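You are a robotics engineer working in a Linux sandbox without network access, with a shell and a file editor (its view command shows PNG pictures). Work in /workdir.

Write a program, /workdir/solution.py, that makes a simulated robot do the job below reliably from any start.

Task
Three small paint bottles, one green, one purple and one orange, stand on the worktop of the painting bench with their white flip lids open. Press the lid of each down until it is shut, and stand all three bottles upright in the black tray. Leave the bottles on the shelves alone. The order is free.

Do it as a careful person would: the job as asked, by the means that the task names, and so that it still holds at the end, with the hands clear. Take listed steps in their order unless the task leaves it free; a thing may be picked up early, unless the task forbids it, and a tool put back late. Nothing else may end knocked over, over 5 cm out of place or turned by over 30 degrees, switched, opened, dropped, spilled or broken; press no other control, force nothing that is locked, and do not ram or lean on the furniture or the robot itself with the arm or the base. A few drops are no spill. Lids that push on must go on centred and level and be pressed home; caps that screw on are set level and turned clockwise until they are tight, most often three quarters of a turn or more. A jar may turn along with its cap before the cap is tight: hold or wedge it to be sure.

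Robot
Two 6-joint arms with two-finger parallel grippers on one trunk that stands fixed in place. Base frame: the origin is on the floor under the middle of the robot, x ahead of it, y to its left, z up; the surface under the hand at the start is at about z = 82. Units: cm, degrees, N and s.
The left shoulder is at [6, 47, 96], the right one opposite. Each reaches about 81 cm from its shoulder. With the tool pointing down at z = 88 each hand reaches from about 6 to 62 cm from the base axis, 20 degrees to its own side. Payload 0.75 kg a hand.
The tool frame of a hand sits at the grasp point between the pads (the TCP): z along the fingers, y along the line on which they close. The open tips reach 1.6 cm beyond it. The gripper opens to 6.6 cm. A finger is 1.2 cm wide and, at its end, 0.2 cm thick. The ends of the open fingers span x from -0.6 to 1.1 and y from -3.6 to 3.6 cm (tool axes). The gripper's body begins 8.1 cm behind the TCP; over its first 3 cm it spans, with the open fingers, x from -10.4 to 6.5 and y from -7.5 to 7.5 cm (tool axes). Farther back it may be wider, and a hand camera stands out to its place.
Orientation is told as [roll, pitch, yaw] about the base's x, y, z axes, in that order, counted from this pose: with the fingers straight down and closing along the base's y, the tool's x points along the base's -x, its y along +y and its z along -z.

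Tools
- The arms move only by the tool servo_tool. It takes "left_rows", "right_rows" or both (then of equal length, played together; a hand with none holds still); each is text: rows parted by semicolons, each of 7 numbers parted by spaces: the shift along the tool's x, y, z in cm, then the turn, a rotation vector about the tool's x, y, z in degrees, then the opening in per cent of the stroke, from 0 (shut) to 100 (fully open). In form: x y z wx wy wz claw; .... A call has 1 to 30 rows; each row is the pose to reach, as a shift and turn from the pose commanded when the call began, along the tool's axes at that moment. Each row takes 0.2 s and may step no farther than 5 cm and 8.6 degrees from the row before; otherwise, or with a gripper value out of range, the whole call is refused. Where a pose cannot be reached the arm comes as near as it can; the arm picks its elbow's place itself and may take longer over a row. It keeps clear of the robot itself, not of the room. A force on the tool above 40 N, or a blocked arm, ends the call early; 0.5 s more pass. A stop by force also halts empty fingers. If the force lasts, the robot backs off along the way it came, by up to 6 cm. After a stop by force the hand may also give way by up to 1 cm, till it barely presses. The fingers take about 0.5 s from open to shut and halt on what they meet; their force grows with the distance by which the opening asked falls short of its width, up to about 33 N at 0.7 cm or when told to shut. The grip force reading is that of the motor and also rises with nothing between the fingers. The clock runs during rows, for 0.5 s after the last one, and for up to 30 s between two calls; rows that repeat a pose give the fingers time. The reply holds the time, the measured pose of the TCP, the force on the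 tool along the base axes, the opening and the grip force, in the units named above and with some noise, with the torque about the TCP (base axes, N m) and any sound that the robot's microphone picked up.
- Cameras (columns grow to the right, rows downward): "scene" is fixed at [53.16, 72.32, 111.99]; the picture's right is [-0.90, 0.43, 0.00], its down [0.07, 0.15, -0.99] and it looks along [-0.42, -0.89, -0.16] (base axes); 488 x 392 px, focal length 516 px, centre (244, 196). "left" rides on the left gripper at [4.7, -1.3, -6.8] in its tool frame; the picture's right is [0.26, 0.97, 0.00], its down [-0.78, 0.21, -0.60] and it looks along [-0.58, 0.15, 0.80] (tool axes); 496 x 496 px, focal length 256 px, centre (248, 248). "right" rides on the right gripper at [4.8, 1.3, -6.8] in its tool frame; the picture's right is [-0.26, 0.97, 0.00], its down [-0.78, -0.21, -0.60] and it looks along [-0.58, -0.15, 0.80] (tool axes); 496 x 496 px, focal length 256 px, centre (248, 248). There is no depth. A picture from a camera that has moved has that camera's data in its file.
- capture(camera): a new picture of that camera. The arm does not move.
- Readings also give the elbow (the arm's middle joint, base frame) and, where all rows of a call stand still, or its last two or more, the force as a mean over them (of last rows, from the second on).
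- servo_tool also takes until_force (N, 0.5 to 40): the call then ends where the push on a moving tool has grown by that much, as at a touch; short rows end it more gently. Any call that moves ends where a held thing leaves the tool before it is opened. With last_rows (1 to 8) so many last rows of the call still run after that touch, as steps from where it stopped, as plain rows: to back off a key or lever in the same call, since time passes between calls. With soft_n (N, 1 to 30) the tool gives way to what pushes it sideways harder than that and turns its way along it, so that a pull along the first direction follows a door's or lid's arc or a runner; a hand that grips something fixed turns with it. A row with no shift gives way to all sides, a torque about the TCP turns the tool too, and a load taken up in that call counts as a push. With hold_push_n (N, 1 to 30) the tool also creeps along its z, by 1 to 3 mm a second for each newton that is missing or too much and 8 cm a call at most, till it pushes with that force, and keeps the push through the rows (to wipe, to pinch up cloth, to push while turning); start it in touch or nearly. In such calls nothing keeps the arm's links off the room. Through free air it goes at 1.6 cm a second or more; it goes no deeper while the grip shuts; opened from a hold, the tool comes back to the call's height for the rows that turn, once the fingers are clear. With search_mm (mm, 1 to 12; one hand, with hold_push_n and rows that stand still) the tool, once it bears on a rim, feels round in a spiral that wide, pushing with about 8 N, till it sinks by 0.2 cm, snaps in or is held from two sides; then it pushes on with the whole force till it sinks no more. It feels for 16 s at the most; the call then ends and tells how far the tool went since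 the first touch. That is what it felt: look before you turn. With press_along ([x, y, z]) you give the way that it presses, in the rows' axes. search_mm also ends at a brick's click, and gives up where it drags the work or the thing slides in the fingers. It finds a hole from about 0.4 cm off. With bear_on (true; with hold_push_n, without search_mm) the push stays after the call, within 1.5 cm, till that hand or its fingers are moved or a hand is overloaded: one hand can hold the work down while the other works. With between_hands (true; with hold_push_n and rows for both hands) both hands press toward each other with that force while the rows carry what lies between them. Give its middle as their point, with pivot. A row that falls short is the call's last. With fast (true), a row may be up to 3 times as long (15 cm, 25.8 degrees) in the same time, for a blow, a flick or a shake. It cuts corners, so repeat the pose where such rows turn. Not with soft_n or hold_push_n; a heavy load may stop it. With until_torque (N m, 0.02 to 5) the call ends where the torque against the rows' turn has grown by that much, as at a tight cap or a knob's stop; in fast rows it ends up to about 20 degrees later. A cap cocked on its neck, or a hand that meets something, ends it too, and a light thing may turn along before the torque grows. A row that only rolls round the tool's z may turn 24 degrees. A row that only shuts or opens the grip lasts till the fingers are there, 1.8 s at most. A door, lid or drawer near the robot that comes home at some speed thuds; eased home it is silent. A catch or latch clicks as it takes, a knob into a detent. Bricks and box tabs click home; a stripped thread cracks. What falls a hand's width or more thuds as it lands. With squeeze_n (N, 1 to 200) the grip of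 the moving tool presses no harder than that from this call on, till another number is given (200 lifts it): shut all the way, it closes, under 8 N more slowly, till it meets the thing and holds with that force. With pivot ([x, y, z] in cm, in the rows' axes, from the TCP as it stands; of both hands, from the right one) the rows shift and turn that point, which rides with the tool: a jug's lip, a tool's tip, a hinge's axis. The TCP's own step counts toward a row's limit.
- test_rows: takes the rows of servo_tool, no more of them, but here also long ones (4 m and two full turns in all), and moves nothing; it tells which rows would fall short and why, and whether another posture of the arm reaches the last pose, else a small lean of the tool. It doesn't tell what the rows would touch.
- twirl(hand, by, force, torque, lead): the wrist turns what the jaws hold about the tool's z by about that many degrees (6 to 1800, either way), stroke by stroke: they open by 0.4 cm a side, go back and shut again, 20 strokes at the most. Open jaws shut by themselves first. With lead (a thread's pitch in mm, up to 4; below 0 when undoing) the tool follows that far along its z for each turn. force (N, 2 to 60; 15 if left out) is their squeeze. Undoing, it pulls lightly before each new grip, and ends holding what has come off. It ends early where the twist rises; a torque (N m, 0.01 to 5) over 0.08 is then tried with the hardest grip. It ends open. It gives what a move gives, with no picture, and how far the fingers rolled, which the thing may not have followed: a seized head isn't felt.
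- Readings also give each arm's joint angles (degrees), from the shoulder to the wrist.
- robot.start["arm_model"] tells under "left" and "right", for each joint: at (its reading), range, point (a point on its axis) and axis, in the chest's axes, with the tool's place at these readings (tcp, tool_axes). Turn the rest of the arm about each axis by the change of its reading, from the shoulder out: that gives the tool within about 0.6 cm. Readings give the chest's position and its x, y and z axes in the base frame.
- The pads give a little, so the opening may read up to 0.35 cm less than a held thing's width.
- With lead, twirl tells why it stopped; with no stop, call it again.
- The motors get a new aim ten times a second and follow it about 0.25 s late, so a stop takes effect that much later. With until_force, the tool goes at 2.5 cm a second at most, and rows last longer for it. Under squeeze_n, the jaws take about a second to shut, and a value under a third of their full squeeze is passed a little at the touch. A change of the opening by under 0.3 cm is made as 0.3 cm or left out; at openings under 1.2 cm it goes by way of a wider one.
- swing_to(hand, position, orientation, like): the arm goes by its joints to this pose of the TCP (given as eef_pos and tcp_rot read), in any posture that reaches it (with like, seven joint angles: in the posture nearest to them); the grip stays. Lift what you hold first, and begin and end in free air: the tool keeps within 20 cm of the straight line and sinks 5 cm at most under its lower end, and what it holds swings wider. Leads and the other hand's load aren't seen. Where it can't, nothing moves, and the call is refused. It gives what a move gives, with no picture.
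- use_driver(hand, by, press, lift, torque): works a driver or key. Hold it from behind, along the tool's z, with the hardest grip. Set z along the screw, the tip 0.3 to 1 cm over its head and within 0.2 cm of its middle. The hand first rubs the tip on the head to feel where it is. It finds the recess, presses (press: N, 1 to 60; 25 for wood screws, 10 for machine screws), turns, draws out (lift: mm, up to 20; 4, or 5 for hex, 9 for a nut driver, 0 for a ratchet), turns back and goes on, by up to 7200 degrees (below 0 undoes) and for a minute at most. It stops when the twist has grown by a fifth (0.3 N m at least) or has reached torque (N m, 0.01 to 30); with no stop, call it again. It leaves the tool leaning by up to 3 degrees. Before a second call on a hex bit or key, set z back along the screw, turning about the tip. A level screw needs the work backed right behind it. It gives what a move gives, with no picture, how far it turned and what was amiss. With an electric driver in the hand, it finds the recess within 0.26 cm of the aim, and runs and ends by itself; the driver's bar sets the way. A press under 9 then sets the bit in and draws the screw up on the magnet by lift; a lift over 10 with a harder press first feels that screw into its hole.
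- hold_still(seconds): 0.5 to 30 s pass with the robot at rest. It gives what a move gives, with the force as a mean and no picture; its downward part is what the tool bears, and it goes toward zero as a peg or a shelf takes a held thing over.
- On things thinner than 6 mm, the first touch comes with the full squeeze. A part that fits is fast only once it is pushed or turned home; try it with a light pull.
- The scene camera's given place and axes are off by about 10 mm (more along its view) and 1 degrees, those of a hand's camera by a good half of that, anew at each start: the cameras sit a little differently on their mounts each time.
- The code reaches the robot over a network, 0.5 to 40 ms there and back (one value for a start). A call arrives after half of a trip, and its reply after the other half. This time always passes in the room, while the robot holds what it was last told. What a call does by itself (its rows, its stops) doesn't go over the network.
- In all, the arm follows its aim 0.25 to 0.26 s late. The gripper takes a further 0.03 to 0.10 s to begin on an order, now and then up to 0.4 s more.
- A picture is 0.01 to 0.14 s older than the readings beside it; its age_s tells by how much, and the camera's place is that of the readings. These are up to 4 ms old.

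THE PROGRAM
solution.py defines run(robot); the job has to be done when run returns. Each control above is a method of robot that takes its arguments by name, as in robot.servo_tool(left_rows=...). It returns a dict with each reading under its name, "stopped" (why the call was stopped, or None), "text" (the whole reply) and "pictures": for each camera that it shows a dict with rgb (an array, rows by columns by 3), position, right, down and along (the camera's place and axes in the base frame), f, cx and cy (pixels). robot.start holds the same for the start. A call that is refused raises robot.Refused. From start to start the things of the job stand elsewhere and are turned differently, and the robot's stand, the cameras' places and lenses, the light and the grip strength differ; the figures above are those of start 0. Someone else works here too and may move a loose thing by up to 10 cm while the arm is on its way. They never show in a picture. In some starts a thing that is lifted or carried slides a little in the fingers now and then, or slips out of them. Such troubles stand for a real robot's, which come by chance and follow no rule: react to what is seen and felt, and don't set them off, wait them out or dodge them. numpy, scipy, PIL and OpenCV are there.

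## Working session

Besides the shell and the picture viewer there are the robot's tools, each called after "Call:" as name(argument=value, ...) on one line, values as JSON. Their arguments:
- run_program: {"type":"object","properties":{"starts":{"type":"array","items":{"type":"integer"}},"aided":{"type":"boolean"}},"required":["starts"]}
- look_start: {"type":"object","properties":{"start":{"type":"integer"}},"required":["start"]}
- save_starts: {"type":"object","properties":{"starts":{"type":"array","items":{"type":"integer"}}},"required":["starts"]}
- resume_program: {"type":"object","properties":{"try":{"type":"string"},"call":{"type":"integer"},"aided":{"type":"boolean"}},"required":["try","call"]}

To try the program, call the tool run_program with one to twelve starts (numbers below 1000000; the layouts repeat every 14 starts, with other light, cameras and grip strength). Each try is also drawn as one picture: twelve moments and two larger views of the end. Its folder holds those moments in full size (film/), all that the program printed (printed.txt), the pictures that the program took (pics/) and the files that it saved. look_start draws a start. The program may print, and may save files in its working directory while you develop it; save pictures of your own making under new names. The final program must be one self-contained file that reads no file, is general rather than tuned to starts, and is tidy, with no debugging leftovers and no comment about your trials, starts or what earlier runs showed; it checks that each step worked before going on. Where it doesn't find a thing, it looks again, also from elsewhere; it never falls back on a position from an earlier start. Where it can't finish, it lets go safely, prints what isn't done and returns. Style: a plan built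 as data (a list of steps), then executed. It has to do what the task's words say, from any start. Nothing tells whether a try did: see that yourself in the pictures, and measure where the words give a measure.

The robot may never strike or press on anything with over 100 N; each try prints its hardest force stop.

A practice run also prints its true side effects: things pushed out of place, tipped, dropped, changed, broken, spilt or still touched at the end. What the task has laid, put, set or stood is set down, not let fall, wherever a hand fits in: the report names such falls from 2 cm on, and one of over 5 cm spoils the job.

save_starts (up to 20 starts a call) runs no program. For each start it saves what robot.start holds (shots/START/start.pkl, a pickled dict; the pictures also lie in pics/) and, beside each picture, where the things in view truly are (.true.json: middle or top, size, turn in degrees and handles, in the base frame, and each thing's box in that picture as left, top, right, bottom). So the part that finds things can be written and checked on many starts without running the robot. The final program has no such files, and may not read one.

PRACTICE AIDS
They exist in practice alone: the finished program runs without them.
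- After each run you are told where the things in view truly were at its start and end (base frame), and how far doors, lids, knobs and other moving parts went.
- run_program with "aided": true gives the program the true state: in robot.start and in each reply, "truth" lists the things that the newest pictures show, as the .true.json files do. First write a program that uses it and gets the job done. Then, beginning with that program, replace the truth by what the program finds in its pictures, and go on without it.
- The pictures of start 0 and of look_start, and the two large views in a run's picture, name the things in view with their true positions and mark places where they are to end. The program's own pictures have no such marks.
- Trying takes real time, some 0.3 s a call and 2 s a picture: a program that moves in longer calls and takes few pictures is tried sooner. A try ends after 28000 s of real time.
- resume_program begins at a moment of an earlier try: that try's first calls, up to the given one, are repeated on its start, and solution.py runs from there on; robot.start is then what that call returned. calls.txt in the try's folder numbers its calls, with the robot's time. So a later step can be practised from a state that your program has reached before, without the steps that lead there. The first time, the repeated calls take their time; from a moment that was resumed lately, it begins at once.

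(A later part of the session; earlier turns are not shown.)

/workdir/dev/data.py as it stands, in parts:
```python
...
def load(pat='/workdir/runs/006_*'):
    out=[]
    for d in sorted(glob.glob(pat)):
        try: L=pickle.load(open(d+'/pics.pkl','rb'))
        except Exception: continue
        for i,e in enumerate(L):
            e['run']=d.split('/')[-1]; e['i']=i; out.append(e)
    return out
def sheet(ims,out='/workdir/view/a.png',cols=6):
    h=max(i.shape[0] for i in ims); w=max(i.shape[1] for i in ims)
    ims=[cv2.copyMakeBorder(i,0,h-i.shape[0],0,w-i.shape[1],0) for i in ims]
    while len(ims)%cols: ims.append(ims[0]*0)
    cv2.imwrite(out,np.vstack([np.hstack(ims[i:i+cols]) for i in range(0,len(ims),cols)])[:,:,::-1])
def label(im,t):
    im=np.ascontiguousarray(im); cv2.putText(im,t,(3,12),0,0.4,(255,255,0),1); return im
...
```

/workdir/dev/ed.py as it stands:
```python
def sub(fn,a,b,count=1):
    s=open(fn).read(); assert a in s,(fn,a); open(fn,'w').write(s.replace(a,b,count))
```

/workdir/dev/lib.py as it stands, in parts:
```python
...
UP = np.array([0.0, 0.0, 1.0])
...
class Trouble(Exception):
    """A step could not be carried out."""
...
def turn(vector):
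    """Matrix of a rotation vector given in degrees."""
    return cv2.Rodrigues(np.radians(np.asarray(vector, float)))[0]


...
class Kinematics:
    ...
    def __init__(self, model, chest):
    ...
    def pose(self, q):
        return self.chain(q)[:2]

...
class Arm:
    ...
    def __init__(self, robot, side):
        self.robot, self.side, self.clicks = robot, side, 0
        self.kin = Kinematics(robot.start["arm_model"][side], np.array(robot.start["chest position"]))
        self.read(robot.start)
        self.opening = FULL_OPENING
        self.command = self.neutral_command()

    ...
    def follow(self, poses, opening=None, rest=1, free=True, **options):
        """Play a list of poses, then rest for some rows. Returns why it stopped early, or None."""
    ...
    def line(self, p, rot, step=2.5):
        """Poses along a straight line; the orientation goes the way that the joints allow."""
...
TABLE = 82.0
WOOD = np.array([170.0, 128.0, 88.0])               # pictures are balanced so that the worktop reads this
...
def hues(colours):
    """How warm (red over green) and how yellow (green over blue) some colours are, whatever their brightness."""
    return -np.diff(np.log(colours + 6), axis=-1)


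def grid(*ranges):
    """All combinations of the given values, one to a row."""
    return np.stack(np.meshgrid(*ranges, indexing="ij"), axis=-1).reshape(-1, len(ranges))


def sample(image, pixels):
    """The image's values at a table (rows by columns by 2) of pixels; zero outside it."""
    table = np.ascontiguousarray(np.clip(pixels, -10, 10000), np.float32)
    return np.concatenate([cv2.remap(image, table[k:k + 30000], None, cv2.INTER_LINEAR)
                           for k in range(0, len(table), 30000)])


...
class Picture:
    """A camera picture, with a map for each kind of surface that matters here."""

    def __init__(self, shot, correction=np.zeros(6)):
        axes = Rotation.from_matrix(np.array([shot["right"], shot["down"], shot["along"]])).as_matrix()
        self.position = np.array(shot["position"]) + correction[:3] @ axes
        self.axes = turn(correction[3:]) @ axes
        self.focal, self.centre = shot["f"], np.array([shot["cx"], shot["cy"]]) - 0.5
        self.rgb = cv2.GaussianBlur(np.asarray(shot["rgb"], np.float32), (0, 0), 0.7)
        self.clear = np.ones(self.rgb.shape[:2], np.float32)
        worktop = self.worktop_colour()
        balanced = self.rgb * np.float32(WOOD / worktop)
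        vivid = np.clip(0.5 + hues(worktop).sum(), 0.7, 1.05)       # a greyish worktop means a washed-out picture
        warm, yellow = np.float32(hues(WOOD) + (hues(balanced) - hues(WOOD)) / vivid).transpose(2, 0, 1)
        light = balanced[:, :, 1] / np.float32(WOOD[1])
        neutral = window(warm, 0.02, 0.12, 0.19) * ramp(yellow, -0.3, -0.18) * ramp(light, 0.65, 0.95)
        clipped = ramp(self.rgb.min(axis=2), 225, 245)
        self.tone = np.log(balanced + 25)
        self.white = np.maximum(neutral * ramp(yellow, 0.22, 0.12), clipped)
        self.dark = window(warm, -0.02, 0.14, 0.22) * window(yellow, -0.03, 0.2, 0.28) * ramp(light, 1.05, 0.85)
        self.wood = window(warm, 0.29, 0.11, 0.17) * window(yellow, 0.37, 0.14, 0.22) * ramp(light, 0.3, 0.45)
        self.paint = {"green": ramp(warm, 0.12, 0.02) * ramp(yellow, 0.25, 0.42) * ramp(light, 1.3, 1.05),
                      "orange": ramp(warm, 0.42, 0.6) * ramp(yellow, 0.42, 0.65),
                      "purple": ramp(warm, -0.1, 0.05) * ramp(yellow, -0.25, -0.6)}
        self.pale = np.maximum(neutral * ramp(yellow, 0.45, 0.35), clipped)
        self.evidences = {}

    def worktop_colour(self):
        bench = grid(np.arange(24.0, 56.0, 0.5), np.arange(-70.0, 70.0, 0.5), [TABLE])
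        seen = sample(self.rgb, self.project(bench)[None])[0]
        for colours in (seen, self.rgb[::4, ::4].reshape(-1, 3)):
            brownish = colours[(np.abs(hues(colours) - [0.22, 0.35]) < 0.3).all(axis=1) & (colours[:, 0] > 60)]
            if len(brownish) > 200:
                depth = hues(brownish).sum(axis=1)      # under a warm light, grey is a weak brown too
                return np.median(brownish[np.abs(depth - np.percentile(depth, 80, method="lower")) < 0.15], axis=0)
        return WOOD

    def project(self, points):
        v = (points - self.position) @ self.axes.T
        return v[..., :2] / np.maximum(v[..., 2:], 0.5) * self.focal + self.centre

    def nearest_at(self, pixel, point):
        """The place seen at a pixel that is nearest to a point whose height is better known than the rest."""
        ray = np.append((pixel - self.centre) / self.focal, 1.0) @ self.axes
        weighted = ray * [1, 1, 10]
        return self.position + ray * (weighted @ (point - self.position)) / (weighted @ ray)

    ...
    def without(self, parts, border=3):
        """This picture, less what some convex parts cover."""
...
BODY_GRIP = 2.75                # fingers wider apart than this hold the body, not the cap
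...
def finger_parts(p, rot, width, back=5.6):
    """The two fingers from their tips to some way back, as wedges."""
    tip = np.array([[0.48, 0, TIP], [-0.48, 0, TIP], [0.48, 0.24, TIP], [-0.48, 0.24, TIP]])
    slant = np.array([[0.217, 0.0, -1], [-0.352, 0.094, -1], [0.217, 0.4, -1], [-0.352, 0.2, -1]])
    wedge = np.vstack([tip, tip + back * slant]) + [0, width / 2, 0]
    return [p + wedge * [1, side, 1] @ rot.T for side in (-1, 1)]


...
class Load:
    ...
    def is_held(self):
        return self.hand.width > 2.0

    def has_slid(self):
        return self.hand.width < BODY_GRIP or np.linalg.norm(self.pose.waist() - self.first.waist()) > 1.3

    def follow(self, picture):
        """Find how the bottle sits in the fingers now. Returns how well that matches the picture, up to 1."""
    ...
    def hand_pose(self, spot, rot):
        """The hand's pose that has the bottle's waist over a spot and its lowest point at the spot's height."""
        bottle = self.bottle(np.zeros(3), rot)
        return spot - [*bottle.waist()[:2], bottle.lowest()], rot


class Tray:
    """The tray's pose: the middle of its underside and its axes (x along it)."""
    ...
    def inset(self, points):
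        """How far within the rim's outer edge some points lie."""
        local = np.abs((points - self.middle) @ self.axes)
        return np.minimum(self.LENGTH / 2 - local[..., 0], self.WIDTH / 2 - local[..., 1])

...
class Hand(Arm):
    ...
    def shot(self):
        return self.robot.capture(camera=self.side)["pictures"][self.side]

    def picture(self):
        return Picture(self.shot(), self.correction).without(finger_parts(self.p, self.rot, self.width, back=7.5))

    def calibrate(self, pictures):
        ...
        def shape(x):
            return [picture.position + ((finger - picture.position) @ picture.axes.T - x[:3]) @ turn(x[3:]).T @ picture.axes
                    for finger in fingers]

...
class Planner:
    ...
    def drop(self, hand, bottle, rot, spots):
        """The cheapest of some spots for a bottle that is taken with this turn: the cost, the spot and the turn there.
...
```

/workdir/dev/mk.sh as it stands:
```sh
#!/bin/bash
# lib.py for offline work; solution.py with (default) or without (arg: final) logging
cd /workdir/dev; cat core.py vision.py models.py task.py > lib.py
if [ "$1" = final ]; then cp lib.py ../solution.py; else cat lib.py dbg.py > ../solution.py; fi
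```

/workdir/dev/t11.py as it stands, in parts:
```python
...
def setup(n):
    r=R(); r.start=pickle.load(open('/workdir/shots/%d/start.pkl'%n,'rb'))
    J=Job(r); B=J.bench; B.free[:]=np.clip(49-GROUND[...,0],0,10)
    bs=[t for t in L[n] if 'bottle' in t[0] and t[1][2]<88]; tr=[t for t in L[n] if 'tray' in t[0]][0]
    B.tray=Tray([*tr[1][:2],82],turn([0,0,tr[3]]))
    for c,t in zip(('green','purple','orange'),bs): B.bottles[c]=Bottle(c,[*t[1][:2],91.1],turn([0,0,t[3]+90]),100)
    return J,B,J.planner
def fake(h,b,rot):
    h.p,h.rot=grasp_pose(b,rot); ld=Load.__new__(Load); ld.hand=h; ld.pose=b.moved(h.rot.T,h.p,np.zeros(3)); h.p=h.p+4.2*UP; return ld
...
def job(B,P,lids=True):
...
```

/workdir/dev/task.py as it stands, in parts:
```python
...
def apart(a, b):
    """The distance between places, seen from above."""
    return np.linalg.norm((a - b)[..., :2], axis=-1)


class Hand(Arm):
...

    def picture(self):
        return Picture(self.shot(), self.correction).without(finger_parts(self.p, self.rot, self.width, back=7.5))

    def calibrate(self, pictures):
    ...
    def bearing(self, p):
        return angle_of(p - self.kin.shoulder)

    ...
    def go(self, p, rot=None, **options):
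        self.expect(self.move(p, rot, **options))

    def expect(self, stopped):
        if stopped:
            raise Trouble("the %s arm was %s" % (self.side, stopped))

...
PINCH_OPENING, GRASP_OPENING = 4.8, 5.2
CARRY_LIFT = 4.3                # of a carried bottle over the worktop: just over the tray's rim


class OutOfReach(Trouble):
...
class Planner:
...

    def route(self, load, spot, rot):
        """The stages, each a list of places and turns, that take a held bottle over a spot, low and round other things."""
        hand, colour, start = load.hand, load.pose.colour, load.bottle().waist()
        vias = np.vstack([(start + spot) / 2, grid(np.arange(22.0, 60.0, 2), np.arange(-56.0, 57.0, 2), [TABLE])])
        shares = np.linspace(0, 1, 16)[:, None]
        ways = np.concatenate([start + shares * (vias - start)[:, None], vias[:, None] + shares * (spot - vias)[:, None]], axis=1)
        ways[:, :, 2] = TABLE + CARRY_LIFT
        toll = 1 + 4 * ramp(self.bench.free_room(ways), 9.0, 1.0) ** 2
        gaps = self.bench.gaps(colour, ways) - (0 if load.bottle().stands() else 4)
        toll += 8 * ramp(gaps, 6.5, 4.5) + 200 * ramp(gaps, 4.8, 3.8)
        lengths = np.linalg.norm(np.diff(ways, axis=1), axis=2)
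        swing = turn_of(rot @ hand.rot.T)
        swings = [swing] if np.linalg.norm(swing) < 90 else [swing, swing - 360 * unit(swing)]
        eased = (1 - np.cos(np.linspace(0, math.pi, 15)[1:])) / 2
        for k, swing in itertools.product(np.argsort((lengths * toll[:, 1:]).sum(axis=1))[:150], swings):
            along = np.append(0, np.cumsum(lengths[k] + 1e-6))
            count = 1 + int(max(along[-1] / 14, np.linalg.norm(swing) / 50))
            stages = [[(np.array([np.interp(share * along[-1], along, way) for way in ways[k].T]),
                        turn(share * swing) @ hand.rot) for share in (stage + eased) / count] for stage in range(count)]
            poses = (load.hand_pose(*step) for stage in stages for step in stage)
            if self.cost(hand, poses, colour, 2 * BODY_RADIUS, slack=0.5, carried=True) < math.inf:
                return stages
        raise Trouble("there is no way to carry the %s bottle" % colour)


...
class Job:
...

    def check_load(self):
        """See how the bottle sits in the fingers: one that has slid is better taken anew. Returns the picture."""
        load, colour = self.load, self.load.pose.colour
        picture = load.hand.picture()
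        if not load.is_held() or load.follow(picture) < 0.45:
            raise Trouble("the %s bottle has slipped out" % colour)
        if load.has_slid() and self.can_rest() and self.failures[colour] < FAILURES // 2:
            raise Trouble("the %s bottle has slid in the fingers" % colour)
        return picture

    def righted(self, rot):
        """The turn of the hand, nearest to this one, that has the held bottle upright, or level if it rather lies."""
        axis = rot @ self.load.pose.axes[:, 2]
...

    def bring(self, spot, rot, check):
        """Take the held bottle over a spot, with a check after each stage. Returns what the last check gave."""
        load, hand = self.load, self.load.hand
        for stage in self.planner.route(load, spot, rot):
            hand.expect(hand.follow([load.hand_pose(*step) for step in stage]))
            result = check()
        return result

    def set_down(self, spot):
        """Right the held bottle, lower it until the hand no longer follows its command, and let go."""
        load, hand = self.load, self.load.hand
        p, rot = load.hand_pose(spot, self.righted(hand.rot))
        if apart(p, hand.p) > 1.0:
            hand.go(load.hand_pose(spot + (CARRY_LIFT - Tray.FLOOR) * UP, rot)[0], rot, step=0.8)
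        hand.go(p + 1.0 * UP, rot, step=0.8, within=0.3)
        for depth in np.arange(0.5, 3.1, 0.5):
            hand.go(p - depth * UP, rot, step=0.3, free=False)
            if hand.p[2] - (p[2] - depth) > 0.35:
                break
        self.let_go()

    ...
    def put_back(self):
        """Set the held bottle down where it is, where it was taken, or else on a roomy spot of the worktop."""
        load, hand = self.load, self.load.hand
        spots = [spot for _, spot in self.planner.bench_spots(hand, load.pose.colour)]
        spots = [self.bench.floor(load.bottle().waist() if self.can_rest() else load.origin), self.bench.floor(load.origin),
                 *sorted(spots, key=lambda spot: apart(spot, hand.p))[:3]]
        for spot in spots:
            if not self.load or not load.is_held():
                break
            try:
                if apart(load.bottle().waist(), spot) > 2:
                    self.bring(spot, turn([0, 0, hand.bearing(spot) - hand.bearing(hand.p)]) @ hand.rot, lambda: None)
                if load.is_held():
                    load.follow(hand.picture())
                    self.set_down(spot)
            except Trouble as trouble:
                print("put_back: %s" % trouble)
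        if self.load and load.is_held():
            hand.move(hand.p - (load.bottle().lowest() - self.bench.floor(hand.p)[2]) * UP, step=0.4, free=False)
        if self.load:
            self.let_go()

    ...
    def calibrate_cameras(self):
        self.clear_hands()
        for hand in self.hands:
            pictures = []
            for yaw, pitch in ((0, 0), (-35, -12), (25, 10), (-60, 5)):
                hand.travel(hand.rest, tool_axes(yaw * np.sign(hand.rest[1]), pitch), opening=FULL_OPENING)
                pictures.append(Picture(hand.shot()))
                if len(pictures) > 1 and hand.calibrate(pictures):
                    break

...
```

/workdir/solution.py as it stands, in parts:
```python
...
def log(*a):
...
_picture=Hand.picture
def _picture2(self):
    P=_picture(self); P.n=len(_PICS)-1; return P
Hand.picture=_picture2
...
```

```bash
cd /workdir/dev; python - <<'E'
import sys,pickle
from data import *
from lib import *
L=pickle.load(open('/workdir/runs/025_start18/pics.pkl','rb')); ims=[]
for n in (38,72):
    e=L[n]; P=Picture(e['pic'],e['corr'])
    ims.append(label(e['pic']['rgb'].copy(),'pic%d'%n))
    ims.append(np.uint8(np.dstack([P.dark,P.wood,P.white])*255))
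    print(P.worktop_colour())
sheet(ims,cols=4)
E
```

```text
[72.6897   62.436356 51.741966]
[145.32153 135.84415 109.36539]
```

View /workdir/view/a.png

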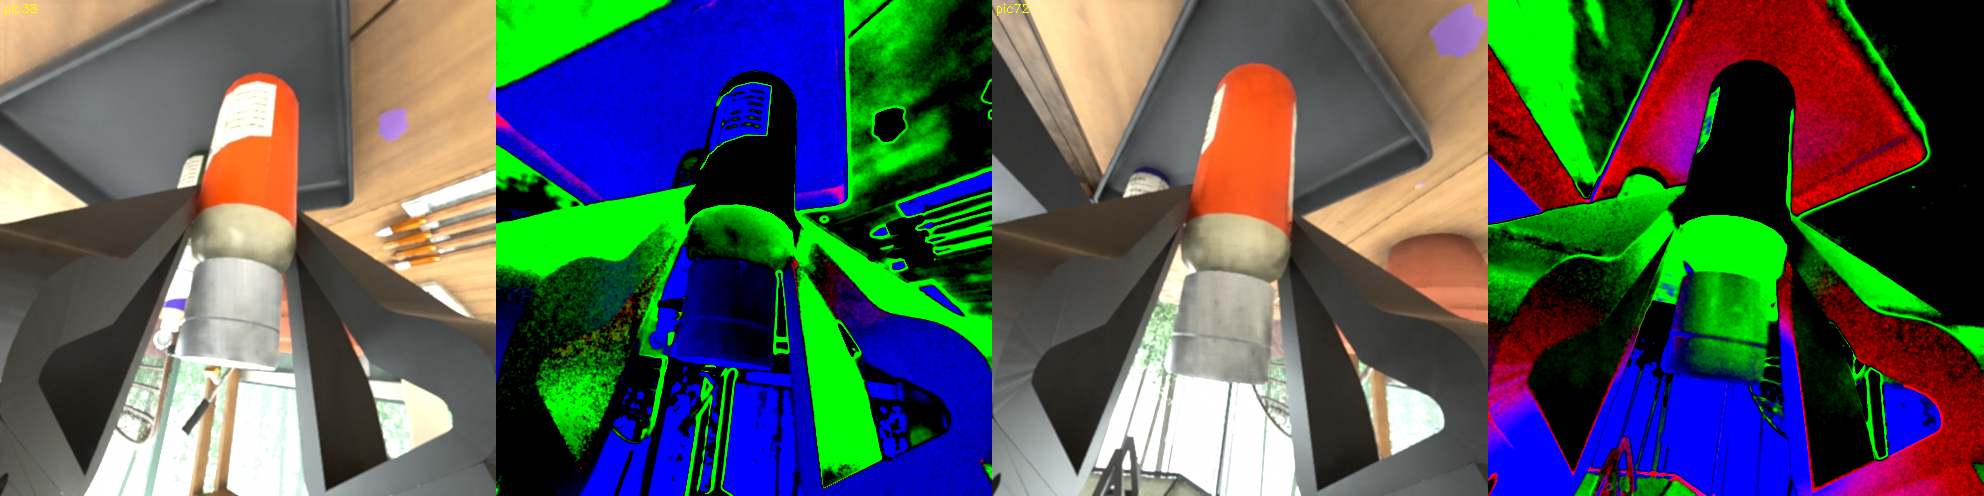

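```bash
cd /workdir/dev; ls ../runs | tr '\n' ' '; cat > t42.py <<'E'
import sys,pickle,glob
from data import *
from lib import *
def mask(P,e):
    return P.without(finger_parts(e['p'],e['rot'],e['width'],back=7.5)).clear
def new(P,clear,q=80,w=0.15):
    pixels=grid(*[np.arange(0,n,4) for n in P.rgb.shape[1::-1]])
    rays=np.c_[(pixels-P.centre)/P.focal,np.ones(len(pixels))]@P.axes
    hits=P.position+rays*(TABLE-P.position[2])/np.minimum(rays[:,2:],-1e-3)
    colours=P.rgb[pixels[:,1],pixels[:,0]]
    br=(np.abs(hues(colours)-[0.22,0.35])<0.3).all(axis=1)&(colours[:,0]>60)&(clear[pixels[:,1],pixels[:,0]]>0)
    on=(np.abs(hits[:,:2]-[40,0])<[16,70]).all(axis=1)
    for b in (colours[br&on],colours[br]):
        if len(b)>200:
            d=hues(b).sum(axis=1)
            return np.median(b[np.abs(d-np.percentile(d,q,method='lower'))<w],axis=0)
    return WOOD
tot=0;bad=[0,0]
for d in sorted(glob.glob('../runs/01[4-9]*')+glob.glob('../runs/02*')):
    try: L=pickle.load(open(d+'/pics.pkl','rb'))
    except Exception: continue
    R=[]
    for e in L:
        P=Picture.__new__(Picture); shot=e['pic']; c=e['corr']
        axes=Rotation.from_matrix(np.array([shot["right"],shot["down"],shot["along"]])).as_matrix()
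        P.position=np.array(shot["position"])+c[:3]@axes; P.axes=turn(c[3:])@axes; P.focal,P.centre=shot["f"],np.array([shot["cx"],shot["cy"]])-0.5
        P.rgb=cv2.GaussianBlur(np.asarray(shot["rgb"],np.float32),(0,0),0.7); P.clear=np.ones(P.rgb.shape[:2],np.float32)
        R.append((e['side']=='left',P.worktop_colour(),new(P,mask(P,e))))
    s=np.array([r[0] for r in R]); out=d[8:]
    for k in (1,2):
        C=np.array([r[k] for r in R]); F=np.c_[hues(C),np.log(C[:,1])/5]
        dev=np.zeros(len(R))
        for side in (True,False):
            if (s==side).any(): dev[s==side]=np.abs(F[s==side]-np.median(F[s==side],axis=0)).max(axis=1)
        out+=' | '+' '.join('%d:%.2f'%(i,dev[i]) for i in np.flatnonzero(dev>0.09)); bad[k-1]+=(dev>0.09).sum()
    tot+=len(R); print(out)
print(tot,bad)
E
python t42.py
```

```text
002_start0 003_start0 004_start0 005_start0 006_start1 006_start13 006_start2 006_start4 006_start6 006_start9 007_start0 007_start4 008_start10 008_start3 008_start4 008_start5 008_start7 008_start8 009_start3 009_start8 010_start1 010_start11 010_start12 010_start13 010_start3 010_start9 011_start101 011_start11 011_start111 011_start12 011_start13 011_start3 012_start11 012_start111 012_start12 012_start3 013_start100 013_start102 013_start103 013_start104 013_start105 013_start106 013_start3 014_start102 014_start104 014_start106 014_start107 014_start108 014_start109 014_start11 014_start110 015_start112 015_start113 015_start114 015_start115 015_start117 015_start119 015_start125 016_start126 016_start128 016_start130 016_start132 016_start134 017_start127 017_start129 017_start134 017_start135 017_start136 018_start131 018_start133 018_start134 018_start137 018_start138 018_start139 019_start139 019_start140 019_start141 019_start142 019_start143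 019_start144 019_start146 019_start149 025_start1014 025_start1042 025_start1047 025_start1074 025_start146 025_start18 014_start102 |  | 
014_start104 |  | 
014_start106 |  | 
014_start107 |  | 
014_start108 |  | 
014_start109 |  | 
014_start11 |  | 
014_start110 |  | 
015_start112 |  | 
015_start113 |  | 
015_start114 |  | 
015_start115 |  | 
015_start117 |  | 
015_start119 |  | 
015_start125 |  | 
016_start126 |  | 
016_start128 |  | 
016_start130 |  | 
016_start132 |  | 
016_start134 | 69:0.18 | 
017_start127 |  | 
017_start129 |  | 
017_start134 |  | 
017_start135 |  | 
017_start136 |  | 
018_start131 |  | 
018_start133 |  | 
018_start134 | 56:0.13 | 
018_start137 |  | 
018_start138 |  | 
018_start139 |  | 
019_start139 |  | 
019_start140 |  | 3:0.09
019_start141 |  | 
019_start142 |  | 
019_start143 |  | 
019_start144 |  | 
019_start146 |  | 
019_start149 |  | 
025_start1014 |  | 
025_start1042 | 67:0.14 | 
025_start1047 |  | 
025_start1074 |  | 
025_start146 |  | 
025_start18 | 9:0.11 37:0.17 38:0.24 69:0.20 72:0.11 73:0.10 79:0.18 81:0.22 | 4:0.13 40:0.11
3227 [np.int64(11), np.int64(3)]
```

```bash
cd /workdir/dev; cp core.py vision.py models.py task.py old/ ; cp lib.py /tmp/lib_old.py; python - <<'E'
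from ed import sub
sub('vision.py','''    def __init__(self, shot, correction=np.zeros(6)):
''','''    def __init__(self, shot, correction=np.zeros(6), hidden=()):
''')
sub('vision.py','''        self.clear = np.ones(self.rgb.shape[:2], np.float32)
        worktop''','''        self.clear = np.ones(self.rgb.shape[:2], np.float32)
        self.clear = self.without(hidden).clear
        worktop''')
sub('vision.py','''        bench = grid(np.arange(24.0, 56.0, 0.5), np.arange(-70.0, 70.0, 0.5), [TABLE])
        seen = sample(self.rgb, self.project(bench)[None])[0]
        for colours in (seen, self.rgb[::4, ::4].reshape(-1, 3)):
            brownish = colours[(np.abs(hues(colours) - [0.22, 0.35]) < 0.3).all(axis=1) & (colours[:, 0] > 60)]
            if len(brownish) > 200:
                depth = hues(brownish).sum(axis=1)      # under a warm light, grey is a weak brown too
                return np.median(brownish[np.abs(depth - np.percentile(depth, 80, method="lower")) < 0.15], axis=0)
        return WOOD
''','''        pixels = 4 * np.argwhere(self.clear[::4, ::4])
        colours, rays = self.rgb[tuple(pixels.T)], self.rays(pixels[:, ::-1])
        hits = self.position + rays * (TABLE - self.position[2]) / np.minimum(rays[:, 2:], -1e-3)
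        on_bench = (np.abs(hits[:, :2] - [40, 0]) < [16, 70]).all(axis=1)
        brownish = (np.abs(hues(colours) - [0.22, 0.35]) < 0.3).all(axis=1) & (colours[:, 0] > 60)
        for browns in (colours[brownish & on_bench], colours[brownish]):
            if len(browns) > 200:
                depth = hues(browns).sum(axis=1)        # under a warm light, grey is a weak brown too
                return np.median(browns[np.abs(depth - np.percentile(depth, 80, method="lower")) < 0.15], axis=0)
        return WOOD

    def rays(self, pixels):
        return (pixels - self.centre) / self.focal @ self.axes[:2] + self.axes[2]
''')
sub('vision.py','''        ray = np.append((pixel - self.centre) / self.focal, 1.0) @ self.axes
''','''        ray = self.rays(pixel)
''')
sub('task.py','''        return Picture(self.shot(), self.correction).without(finger_parts(self.p, self.rot, self.width, back=7.5))
''','''        return Picture(self.shot(), self.correction, finger_parts(self.p, self.rot, self.width, back=7.5))
''')
E
./mk.sh; python - <<'E'
import sys,pickle
from data import *
from lib import *
ims=[]
for run,ns in (('025_start18',(4,40,38,72)),):
  L=pickle.load(open('/workdir/runs/%s/pics.pkl'%run,'rb'))
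  for n in ns:
    e=L[n]; P=Picture(e['pic'],e['corr'],finger_parts(e['p'],e['rot'],e['width'],back=7.5))
    ims.append(label(cv2.resize(e['pic']['rgb'],(330,330)),'pic%d'%n))
    ims.append(cv2.resize(np.uint8(np.dstack([P.dark,P.wood,P.white])*255*P.clear[:,:,None]),(330,330)))
    print(P.worktop_colour())
sheet(ims,cols=4)
E
```

```text
[254.6775  232.74449 166.6362 ]
[254.65012 228.4219  163.44487]
[215.79695 170.05457 121.01521]
[221.8822  177.18156 126.90354]
```

View /workdir/view/a.png

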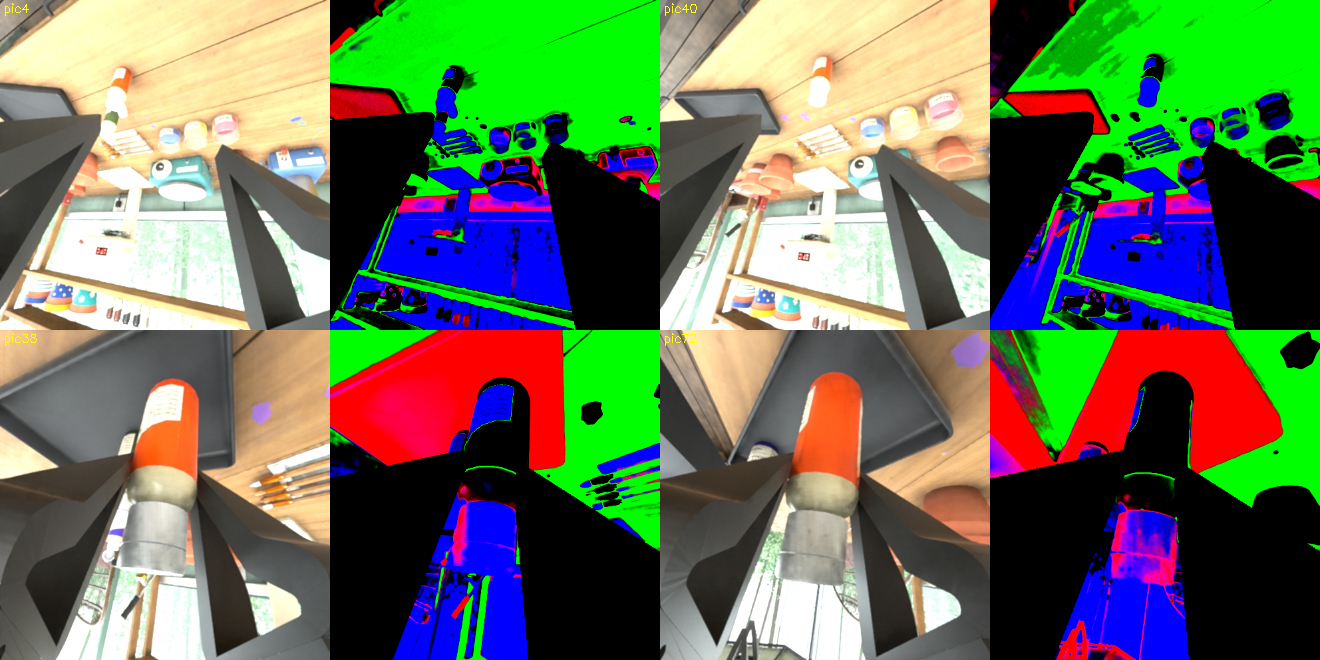

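```bash
cd /workdir/dev; python - <<'E'
from ed import sub
sub('task.py','''    def picture(self):
        return Picture(self.shot(), self.correction, finger_parts(self.p, self.rot, self.width, back=7.5))
''','''    def picture(self, corrected=True):
        return Picture(self.shot(), corrected * self.correction, finger_parts(self.p, self.rot, self.width, back=7.5))
''')
sub('task.py','''pictures.append(Picture(hand.shot()))''','''pictures.append(hand.picture(corrected=False))''')
sub('vision.py','''    def __init__(self, shot, correction=np.zeros(6), hidden=()):
''','''    def __init__(self, shot, correction=np.zeros(6), hidden=()):
''')
sub('dbg.py','''def _picture2(self):
    P=_picture(self);''','''def _picture2(self,**k):
    P=_picture(self,**k);''')
sub('task.py','''        eased = (1 - np.cos(np.linspace(0, math.pi, 15)[1:])) / 2
        for k, swing in itertools.product(np.argsort((lengths * toll[:, 1:]).sum(axis=1))[:150], swings):
            along = np.append(0, np.cumsum(lengths[k] + 1e-6))
            count = 1 + int(max(along[-1] / 14, np.linalg.norm(swing) / 50))
            stages = [[(np.array([np.interp(share * along[-1], along, way) for way in ways[k].T]),
                        turn(share * swing) @ hand.rot) for share in (stage + eased) / count] for stage in range(count)]
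            poses''','''        for k, swing in itertools.product(np.argsort((lengths * toll[:, 1:]).sum(axis=1))[:150], swings):
            stages = list(self.stages(ways[k], hand.rot, swing))
            poses''')
sub('task.py','''    def route(self, load, spot, rot):
''','''    def stages(self, way, rot, swing):
        """Cut a way, along which the hand turns by a swing, into stages.

        They are short at the tray's rim: a bottle that slides down there pushes the tray until the stage ends.
        """
        along = np.append(0, np.cumsum(apart(way[1:], way[:-1]) + 1e-6))

        def places(shares):
            return np.transpose([np.interp(shares * along[-1], along, values) for values in way.T])

        fine = np.linspace(0, 1, 200)
        longest = np.where(np.abs(self.bench.tray.inset(places(fine))) < 2.8, RIM_STAGE, FREE_STAGE)
        count = np.cumsum(np.maximum(along[-1] / longest, np.linalg.norm(swing) / 50)) / len(fine)
        ends = np.interp(np.linspace(0, count[-1], 2 + int(count[-1])), count, fine)
        for first, last in zip(ends, ends[1:]):
            rows = min(15, 6 + int((last - first) * max(along[-1], np.linalg.norm(swing) / 4)))
            shares = first + (last - first) * (1 - np.cos(np.linspace(0, math.pi, rows)[1:])) / 2
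            yield [(place, turn(share * swing) @ rot) for place, share in zip(places(shares), shares)]

    def route(self, load, spot, rot):
''')
sub('task.py','''CARRY_LIFT = 4.3                # of a carried bottle over the worktop: just over the tray's rim
''','''CARRY_LIFT = 4.3                # of a carried bottle over the worktop: just over the tray's rim
FREE_STAGE, RIM_STAGE = 14.0, 2.5       # how far a bottle is carried between two checks
''')
sub('task.py','''            hand.expect(hand.follow([load.hand_pose(*step) for step in stage]))
''','''            first, *rest = [load.hand_pose(*step) for step in stage]
            hand.expect(hand.follow(hand.line(*first, step=1.0) + rest))
''')
sub('task.py','''        p, rot = load.hand_pose(spot, self.righted(hand.rot))
        if apart(p, hand.p) > 1.0:
            hand.go(load.hand_pose(spot + (CARRY_LIFT - Tray.FLOOR) * UP, rot)[0], rot, step=0.8)
        hand.go(p + 1.0 * UP''','''        p, rot = load.hand_pose(spot + (CARRY_LIFT - Tray.FLOOR) * UP, self.righted(hand.rot))
        if apart(p, hand.p) > 1.0:
            hand.go(p, rot, step=0.8)
            if hand.width < BODY_GRIP:
                load.follow(hand.picture())
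        p, rot = load.hand_pose(spot, self.righted(rot))
        hand.go(p + 1.0 * UP''')
sub('task.py','''                    self.bring(spot, turn([0, 0, hand.bearing(spot) - hand.bearing(hand.p)]) @ hand.rot, lambda: None)
                if load.is_held():
                    load.follow(hand.picture())
                    self.set_down(spot)
''','''                    self.bring(spot, turn([0, 0, hand.bearing(spot) - hand.bearing(hand.p)]) @ hand.rot, self.watch_load)
                self.watch_load()
                self.set_down(spot)
''')
sub('task.py','''    def check_load(self):
''','''    def watch_load(self):
        """See how the bottle sits in the fingers. Returns the picture and how well the bottle matches it."""
        if not self.load.is_held():
            raise Trouble("the %s bottle has slipped out" % self.load.pose.colour)
        picture = self.load.hand.picture()
        return picture, self.load.follow(picture)

    def check_load(self):
''')
sub('task.py','''        """See how the bottle sits in the fingers: one that has slid is better taken anew. Returns the picture."""
        load, colour = self.load, self.load.pose.colour
        picture = load.hand.picture()
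        if not load.is_held() or load.follow(picture) < 0.45:
            raise Trouble("the %s bottle has slipped out" % colour)
        if load.has_slid() and''','''        """Make sure that the bottle sits well: one that has slid is better taken anew. Returns the picture."""
        colour = self.load.pose.colour
        picture, match = self.watch_load()
        if match < 0.45:
            raise Trouble("the %s bottle is not seen in the fingers" % colour)
        if self.load.has_slid() and''')
E
./mk.sh; cat t11.py | head -60; cat inj.py
```

```text
from lib import *
import pickle,time,sys
np.set_printoptions(suppress=True,linewidth=170,precision=1)
L=pickle.load(open('/workdir/dev/layouts.pkl','rb'))
class R: pass
def setup(n):
    r=R(); r.start=pickle.load(open('/workdir/shots/%d/start.pkl'%n,'rb'))
    J=Job(r); B=J.bench; B.free[:]=np.clip(49-GROUND[...,0],0,10)
    bs=[t for t in L[n] if 'bottle' in t[0] and t[1][2]<88]; tr=[t for t in L[n] if 'tray' in t[0]][0]
    B.tray=Tray([*tr[1][:2],82],turn([0,0,tr[3]]))
    for c,t in zip(('green','purple','orange'),bs): B.bottles[c]=Bottle(c,[*t[1][:2],91.1],turn([0,0,t[3]+90]),100)
    return J,B,J.planner
def fake(h,b,rot):
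    h.p,h.rot=grasp_pose(b,rot); ld=Load.__new__(Load); ld.hand=h; ld.pose=b.moved(h.rot.T,h.p,np.zeros(3)); h.p=h.p+4.2*UP; return ld
def carry(B,P,b,spots):
    t=time.time(); h,rot=P.carry(b,spots); t=time.time()-t; lean=round(math.degrees(math.acos(min(1,-rot[2,2])))); cost,(spot,rot2)=P.drop(h,b,rot,spots)
    try: n=len(P.route(fake(h,b,rot),spot,rot2))
    except Trouble: n='FAIL'
    b.top=spot+9.1*UP
    return ' %s%d %s d%.0f c%.0f n%s %.0fs|'%(h.side[0],lean,((spot-B.tray.middle)@B.tray.axes)[:2] if B.tray.holds(spot) else 'BENCH%s'%spot[:2],h.distance(spot),cost,n,t)
def job(B,P,lids=True):
    s=''
    for c in sorted(COLOURS,key=lambda c:apart(B.bottles[c].top,B.tray.middle)):
        b=B.bottles[c]
        while lids and b.lid>LID_PRESSABLE:
            h,(pinch,stroke)=P.fold(b); b.lid-=stroke
        if lids: P.press(b)
        b.lid=0
        try: s+=carry(B,P,b,P.tray_spots)
        except OutOfReach:
            s+=carry(B,P,b,P.bench_spots); s+=carry(B,P,b,P.tray_spots)
    return s
if __name__=='__main__':
  for n in range(14):
    J,B,P=setup(n); print(n,B.tray.middle[:2],job(B,P))

# ---- practice only: shift what is believed, as if a thing had been moved
_rng=None; _left={}
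def _vec(lo=3,hi=10): return heading(_rng.uniform(0,360))*_rng.uniform(lo,hi)
def _inject(name):
    f=getattr(Job,name)
    @_ft.wraps(f)
    def g(self,bottle,*a):
        _left[name]-=1
        if _left[name]==0:
            for _ in range(50):
                v=_vec(); p=bottle.top+v
                if 27<p[0]<50 and abs(p[1])<44 and not self.bench.tray.holds(p,5) and self.bench.gaps(bottle.colour,p)>8:
                    bottle.top=p; log('!! INJECT before',name,bottle.colour,v); break
        return f(self,bottle,*a)
    setattr(Job,name,g)
for _n in ('fold','press','carry'): _inject(_n)
_it=Bench.inspect_tray
def _it2(self,colour):
    _it(self,colour); _left['tray']-=1
    if _left['tray']==0:
        for _ in range(50):
            v=_vec(); t=Tray(self.tray.middle+v,self.tray.axes)
            if 29<t.middle[0]<42 and not any(t.holds(b.top,5) for b in self.bottles.values() if not self.in_tray(b)):
                for b in self.bottles.values():
                    if self.in_tray(b): b.top=b.top+v
                self.tray=t; log('!! INJECT tray',v); break
Bench.inspect_tray=_it2
_af=Arm.follow
def _af2(self,poses,*a,**k):
    if len(poses)==14 and 2.8<self.width<3.5:
        _left['drop']-=1
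        if _left['drop']==0:
            n=int(_rng.integers(4,10)); log('!! INJECT drop',n)
            _af(self,poses[:n],rest=0); _af(self,poses[n:n+3],opening=4.6,rest=0); return _af(self,poses[n+3:],opening=0.0)
    return _af(self,poses,*a,**k)
Arm.follow=_af2
_run2=run
def run(robot):
    global _rng
    _rng=np.random.default_rng(int(robot.start['pictures']['scene']['rgb'].sum()))
    _left.update(fold=-1,press=-1,carry=-1,tray=_rng.integers(1,3),drop=_rng.integers(1,7))
    _run2(robot)
```

```bash
cd /workdir/dev; cat > t43.py <<'E'
from t11 import *
import t11
def carry(B,P,b,spots):
    h,rot=P.carry(b,spots); cost,(spot,rot2)=P.drop(h,b,rot,spots)
    t=time.time(); st=P.route(fake(h,b,rot),spot,rot2); t=time.time()-t
    pts=[b.top]+[s[-1][0] for s in st]
    b.top=spot+9.1*UP
    return ' | '+' '.join('%.1f(%d)%+.0f'%(apart(p,q),len(s),B.tray.inset(q)) for p,q,s in zip(pts,pts[1:],st))
t11.carry=carry
for n in range(14):
    J,B,P=setup(n); print(n,t11.job(B,P,False))
E
python t43.py
```

```text
0  | 9.4(14)-2 2.1(7)-0 2.1(7)+2 7.1(12)+4 | 10.7(14)-3 2.0(6)-1 2.0(6)+1 3.3(8)+4 | 13.9(14)-12 9.9(14)-2 2.5(7)+1 3.9(8)+4
1  | 3.7(8)-1 2.3(7)+1 3.8(8)+4 | 11.9(14)-11 9.3(14)-2 2.2(7)-0 2.2(7)+2 9.2(14)+4 | 10.4(14)-17 12.0(14)-5 4.0(8)-1 2.1(7)+1 3.5(8)+4
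2  | 4.5(9)-2 1.9(6)+0 1.9(6)+2 8.8(13)+4 | 12.7(14)-7 5.9(10)-1 2.4(7)+1 3.9(8)+4 | 10.9(14)-16 11.6(14)-4 3.3(8)-1 2.1(7)+1 3.5(8)+4
3  | 8.8(14)-2 2.3(7)-0 2.3(7)+2 9.7(14)+4 | 11.0(14)-3 2.2(7)-2 2.1(7)-0 2.1(7)+1 2.1(7)+2 4.6(9)+4 | 12.3(14)-14 12.5(14)-3 2.4(7)-1 2.2(7)+1 3.7(8)+4
4  | 8.9(14)-2 2.3(7)-0 2.3(7)+2 9.6(14)+4 | 12.4(14)-4 3.0(7)-1 2.2(7)+1 3.7(8)+4 | 12.4(14)-5 4.5(9)-2 2.4(7)-1 2.4(7)+1 2.4(7)+2 5.0(10)+4
5  | 6.2(11)-1 2.3(7)+1 3.7(8)+4 | 12.6(14)-5 4.0(9)-1 2.3(7)+1 2.3(7)+3 7.6(12)+4 | 11.5(14)-17 12.4(14)-8 7.4(12)-2 2.2(7)-0 2.2(7)+1 4.0(9)+4
6  | 4.4(9)-1 2.3(7)+0 2.3(7)+2 11.0(14)+4 | 12.6(14)-7 6.3(11)-1 2.5(7)+1 4.0(9)+4 | 11.3(14)-16 11.5(14)-4 3.3(8)-1 2.0(7)+1 3.5(8)+4
7  | 7.2(12)-2 2.0(7)-0 2.0(7)+1 3.4(8)+4 | 11.0(14)-3 2.1(7)-1 2.1(7)+0 2.1(7)+2 4.0(9)+4 | 13.6(14)-4 3.8(8)-1 2.5(7)+2 9.3(14)+4
8  | 9.2(14)-2 2.1(7)-1 2.1(7)+1 3.5(8)+4 | 8.4(13)-2 2.1(7)-1 2.1(7)+1 3.6(8)+4 | 13.3(14)-5 4.2(9)-2 2.4(7)-0 2.4(7)+1 2.4(7)+2 5.2(10)+4
9  | 11.1(14)-6 5.0(9)-1 2.2(7)+1 2.2(7)+2 2.2(7)+3 8.2(13)+4 | 12.8(14)-5 3.8(8)-1 2.3(7)+1 3.8(8)+4 | 13.5(14)-3 3.0(8)-1 2.4(7)+1 4.1(9)+4
10  | 11.7(14)-3 2.1(7)-1 2.1(7)+0 2.1(7)+2 4.3(9)+4 | 12.6(14)-8 6.7(11)-2 2.3(7)+1 3.6(8)+4 | 12.7(14)-7 6.2(11)-1 2.3(7)+1 2.3(7)+3 8.0(13)+4
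11  | 5.1(10)-2 2.0(6)-0 2.0(6)+1 3.6(8)+4 | 6.0(10)-2 2.3(7)-0 2.3(7)+1 4.3(9)+4 | 10.5(14)-3 2.2(7)-2 2.2(7)-1 1.8(7)+1 2.2(7)+3 8.0(13)+4
12  | 8.1(13)-2 2.2(7)-0 2.2(7)+2 7.9(12)+7 | 8.6(14)-4 3.0(9)-1 2.4(8)+0 2.4(8)+1 2.4(8)+2 5.0(11)+4 | 12.2(14)-6 6.0(11)-2 2.2(7)-0 2.2(7)+1 3.2(8)+4
13  | 2.7(7)-1 2.1(7)+1 3.4(8)+4 | 11.5(14)-6 5.1(10)-2 2.2(7)+0 2.2(7)+2 8.4(13)+4 | 13.6(14)-10 8.6(13)-2 2.5(7)+1 3.9(8)+4
```

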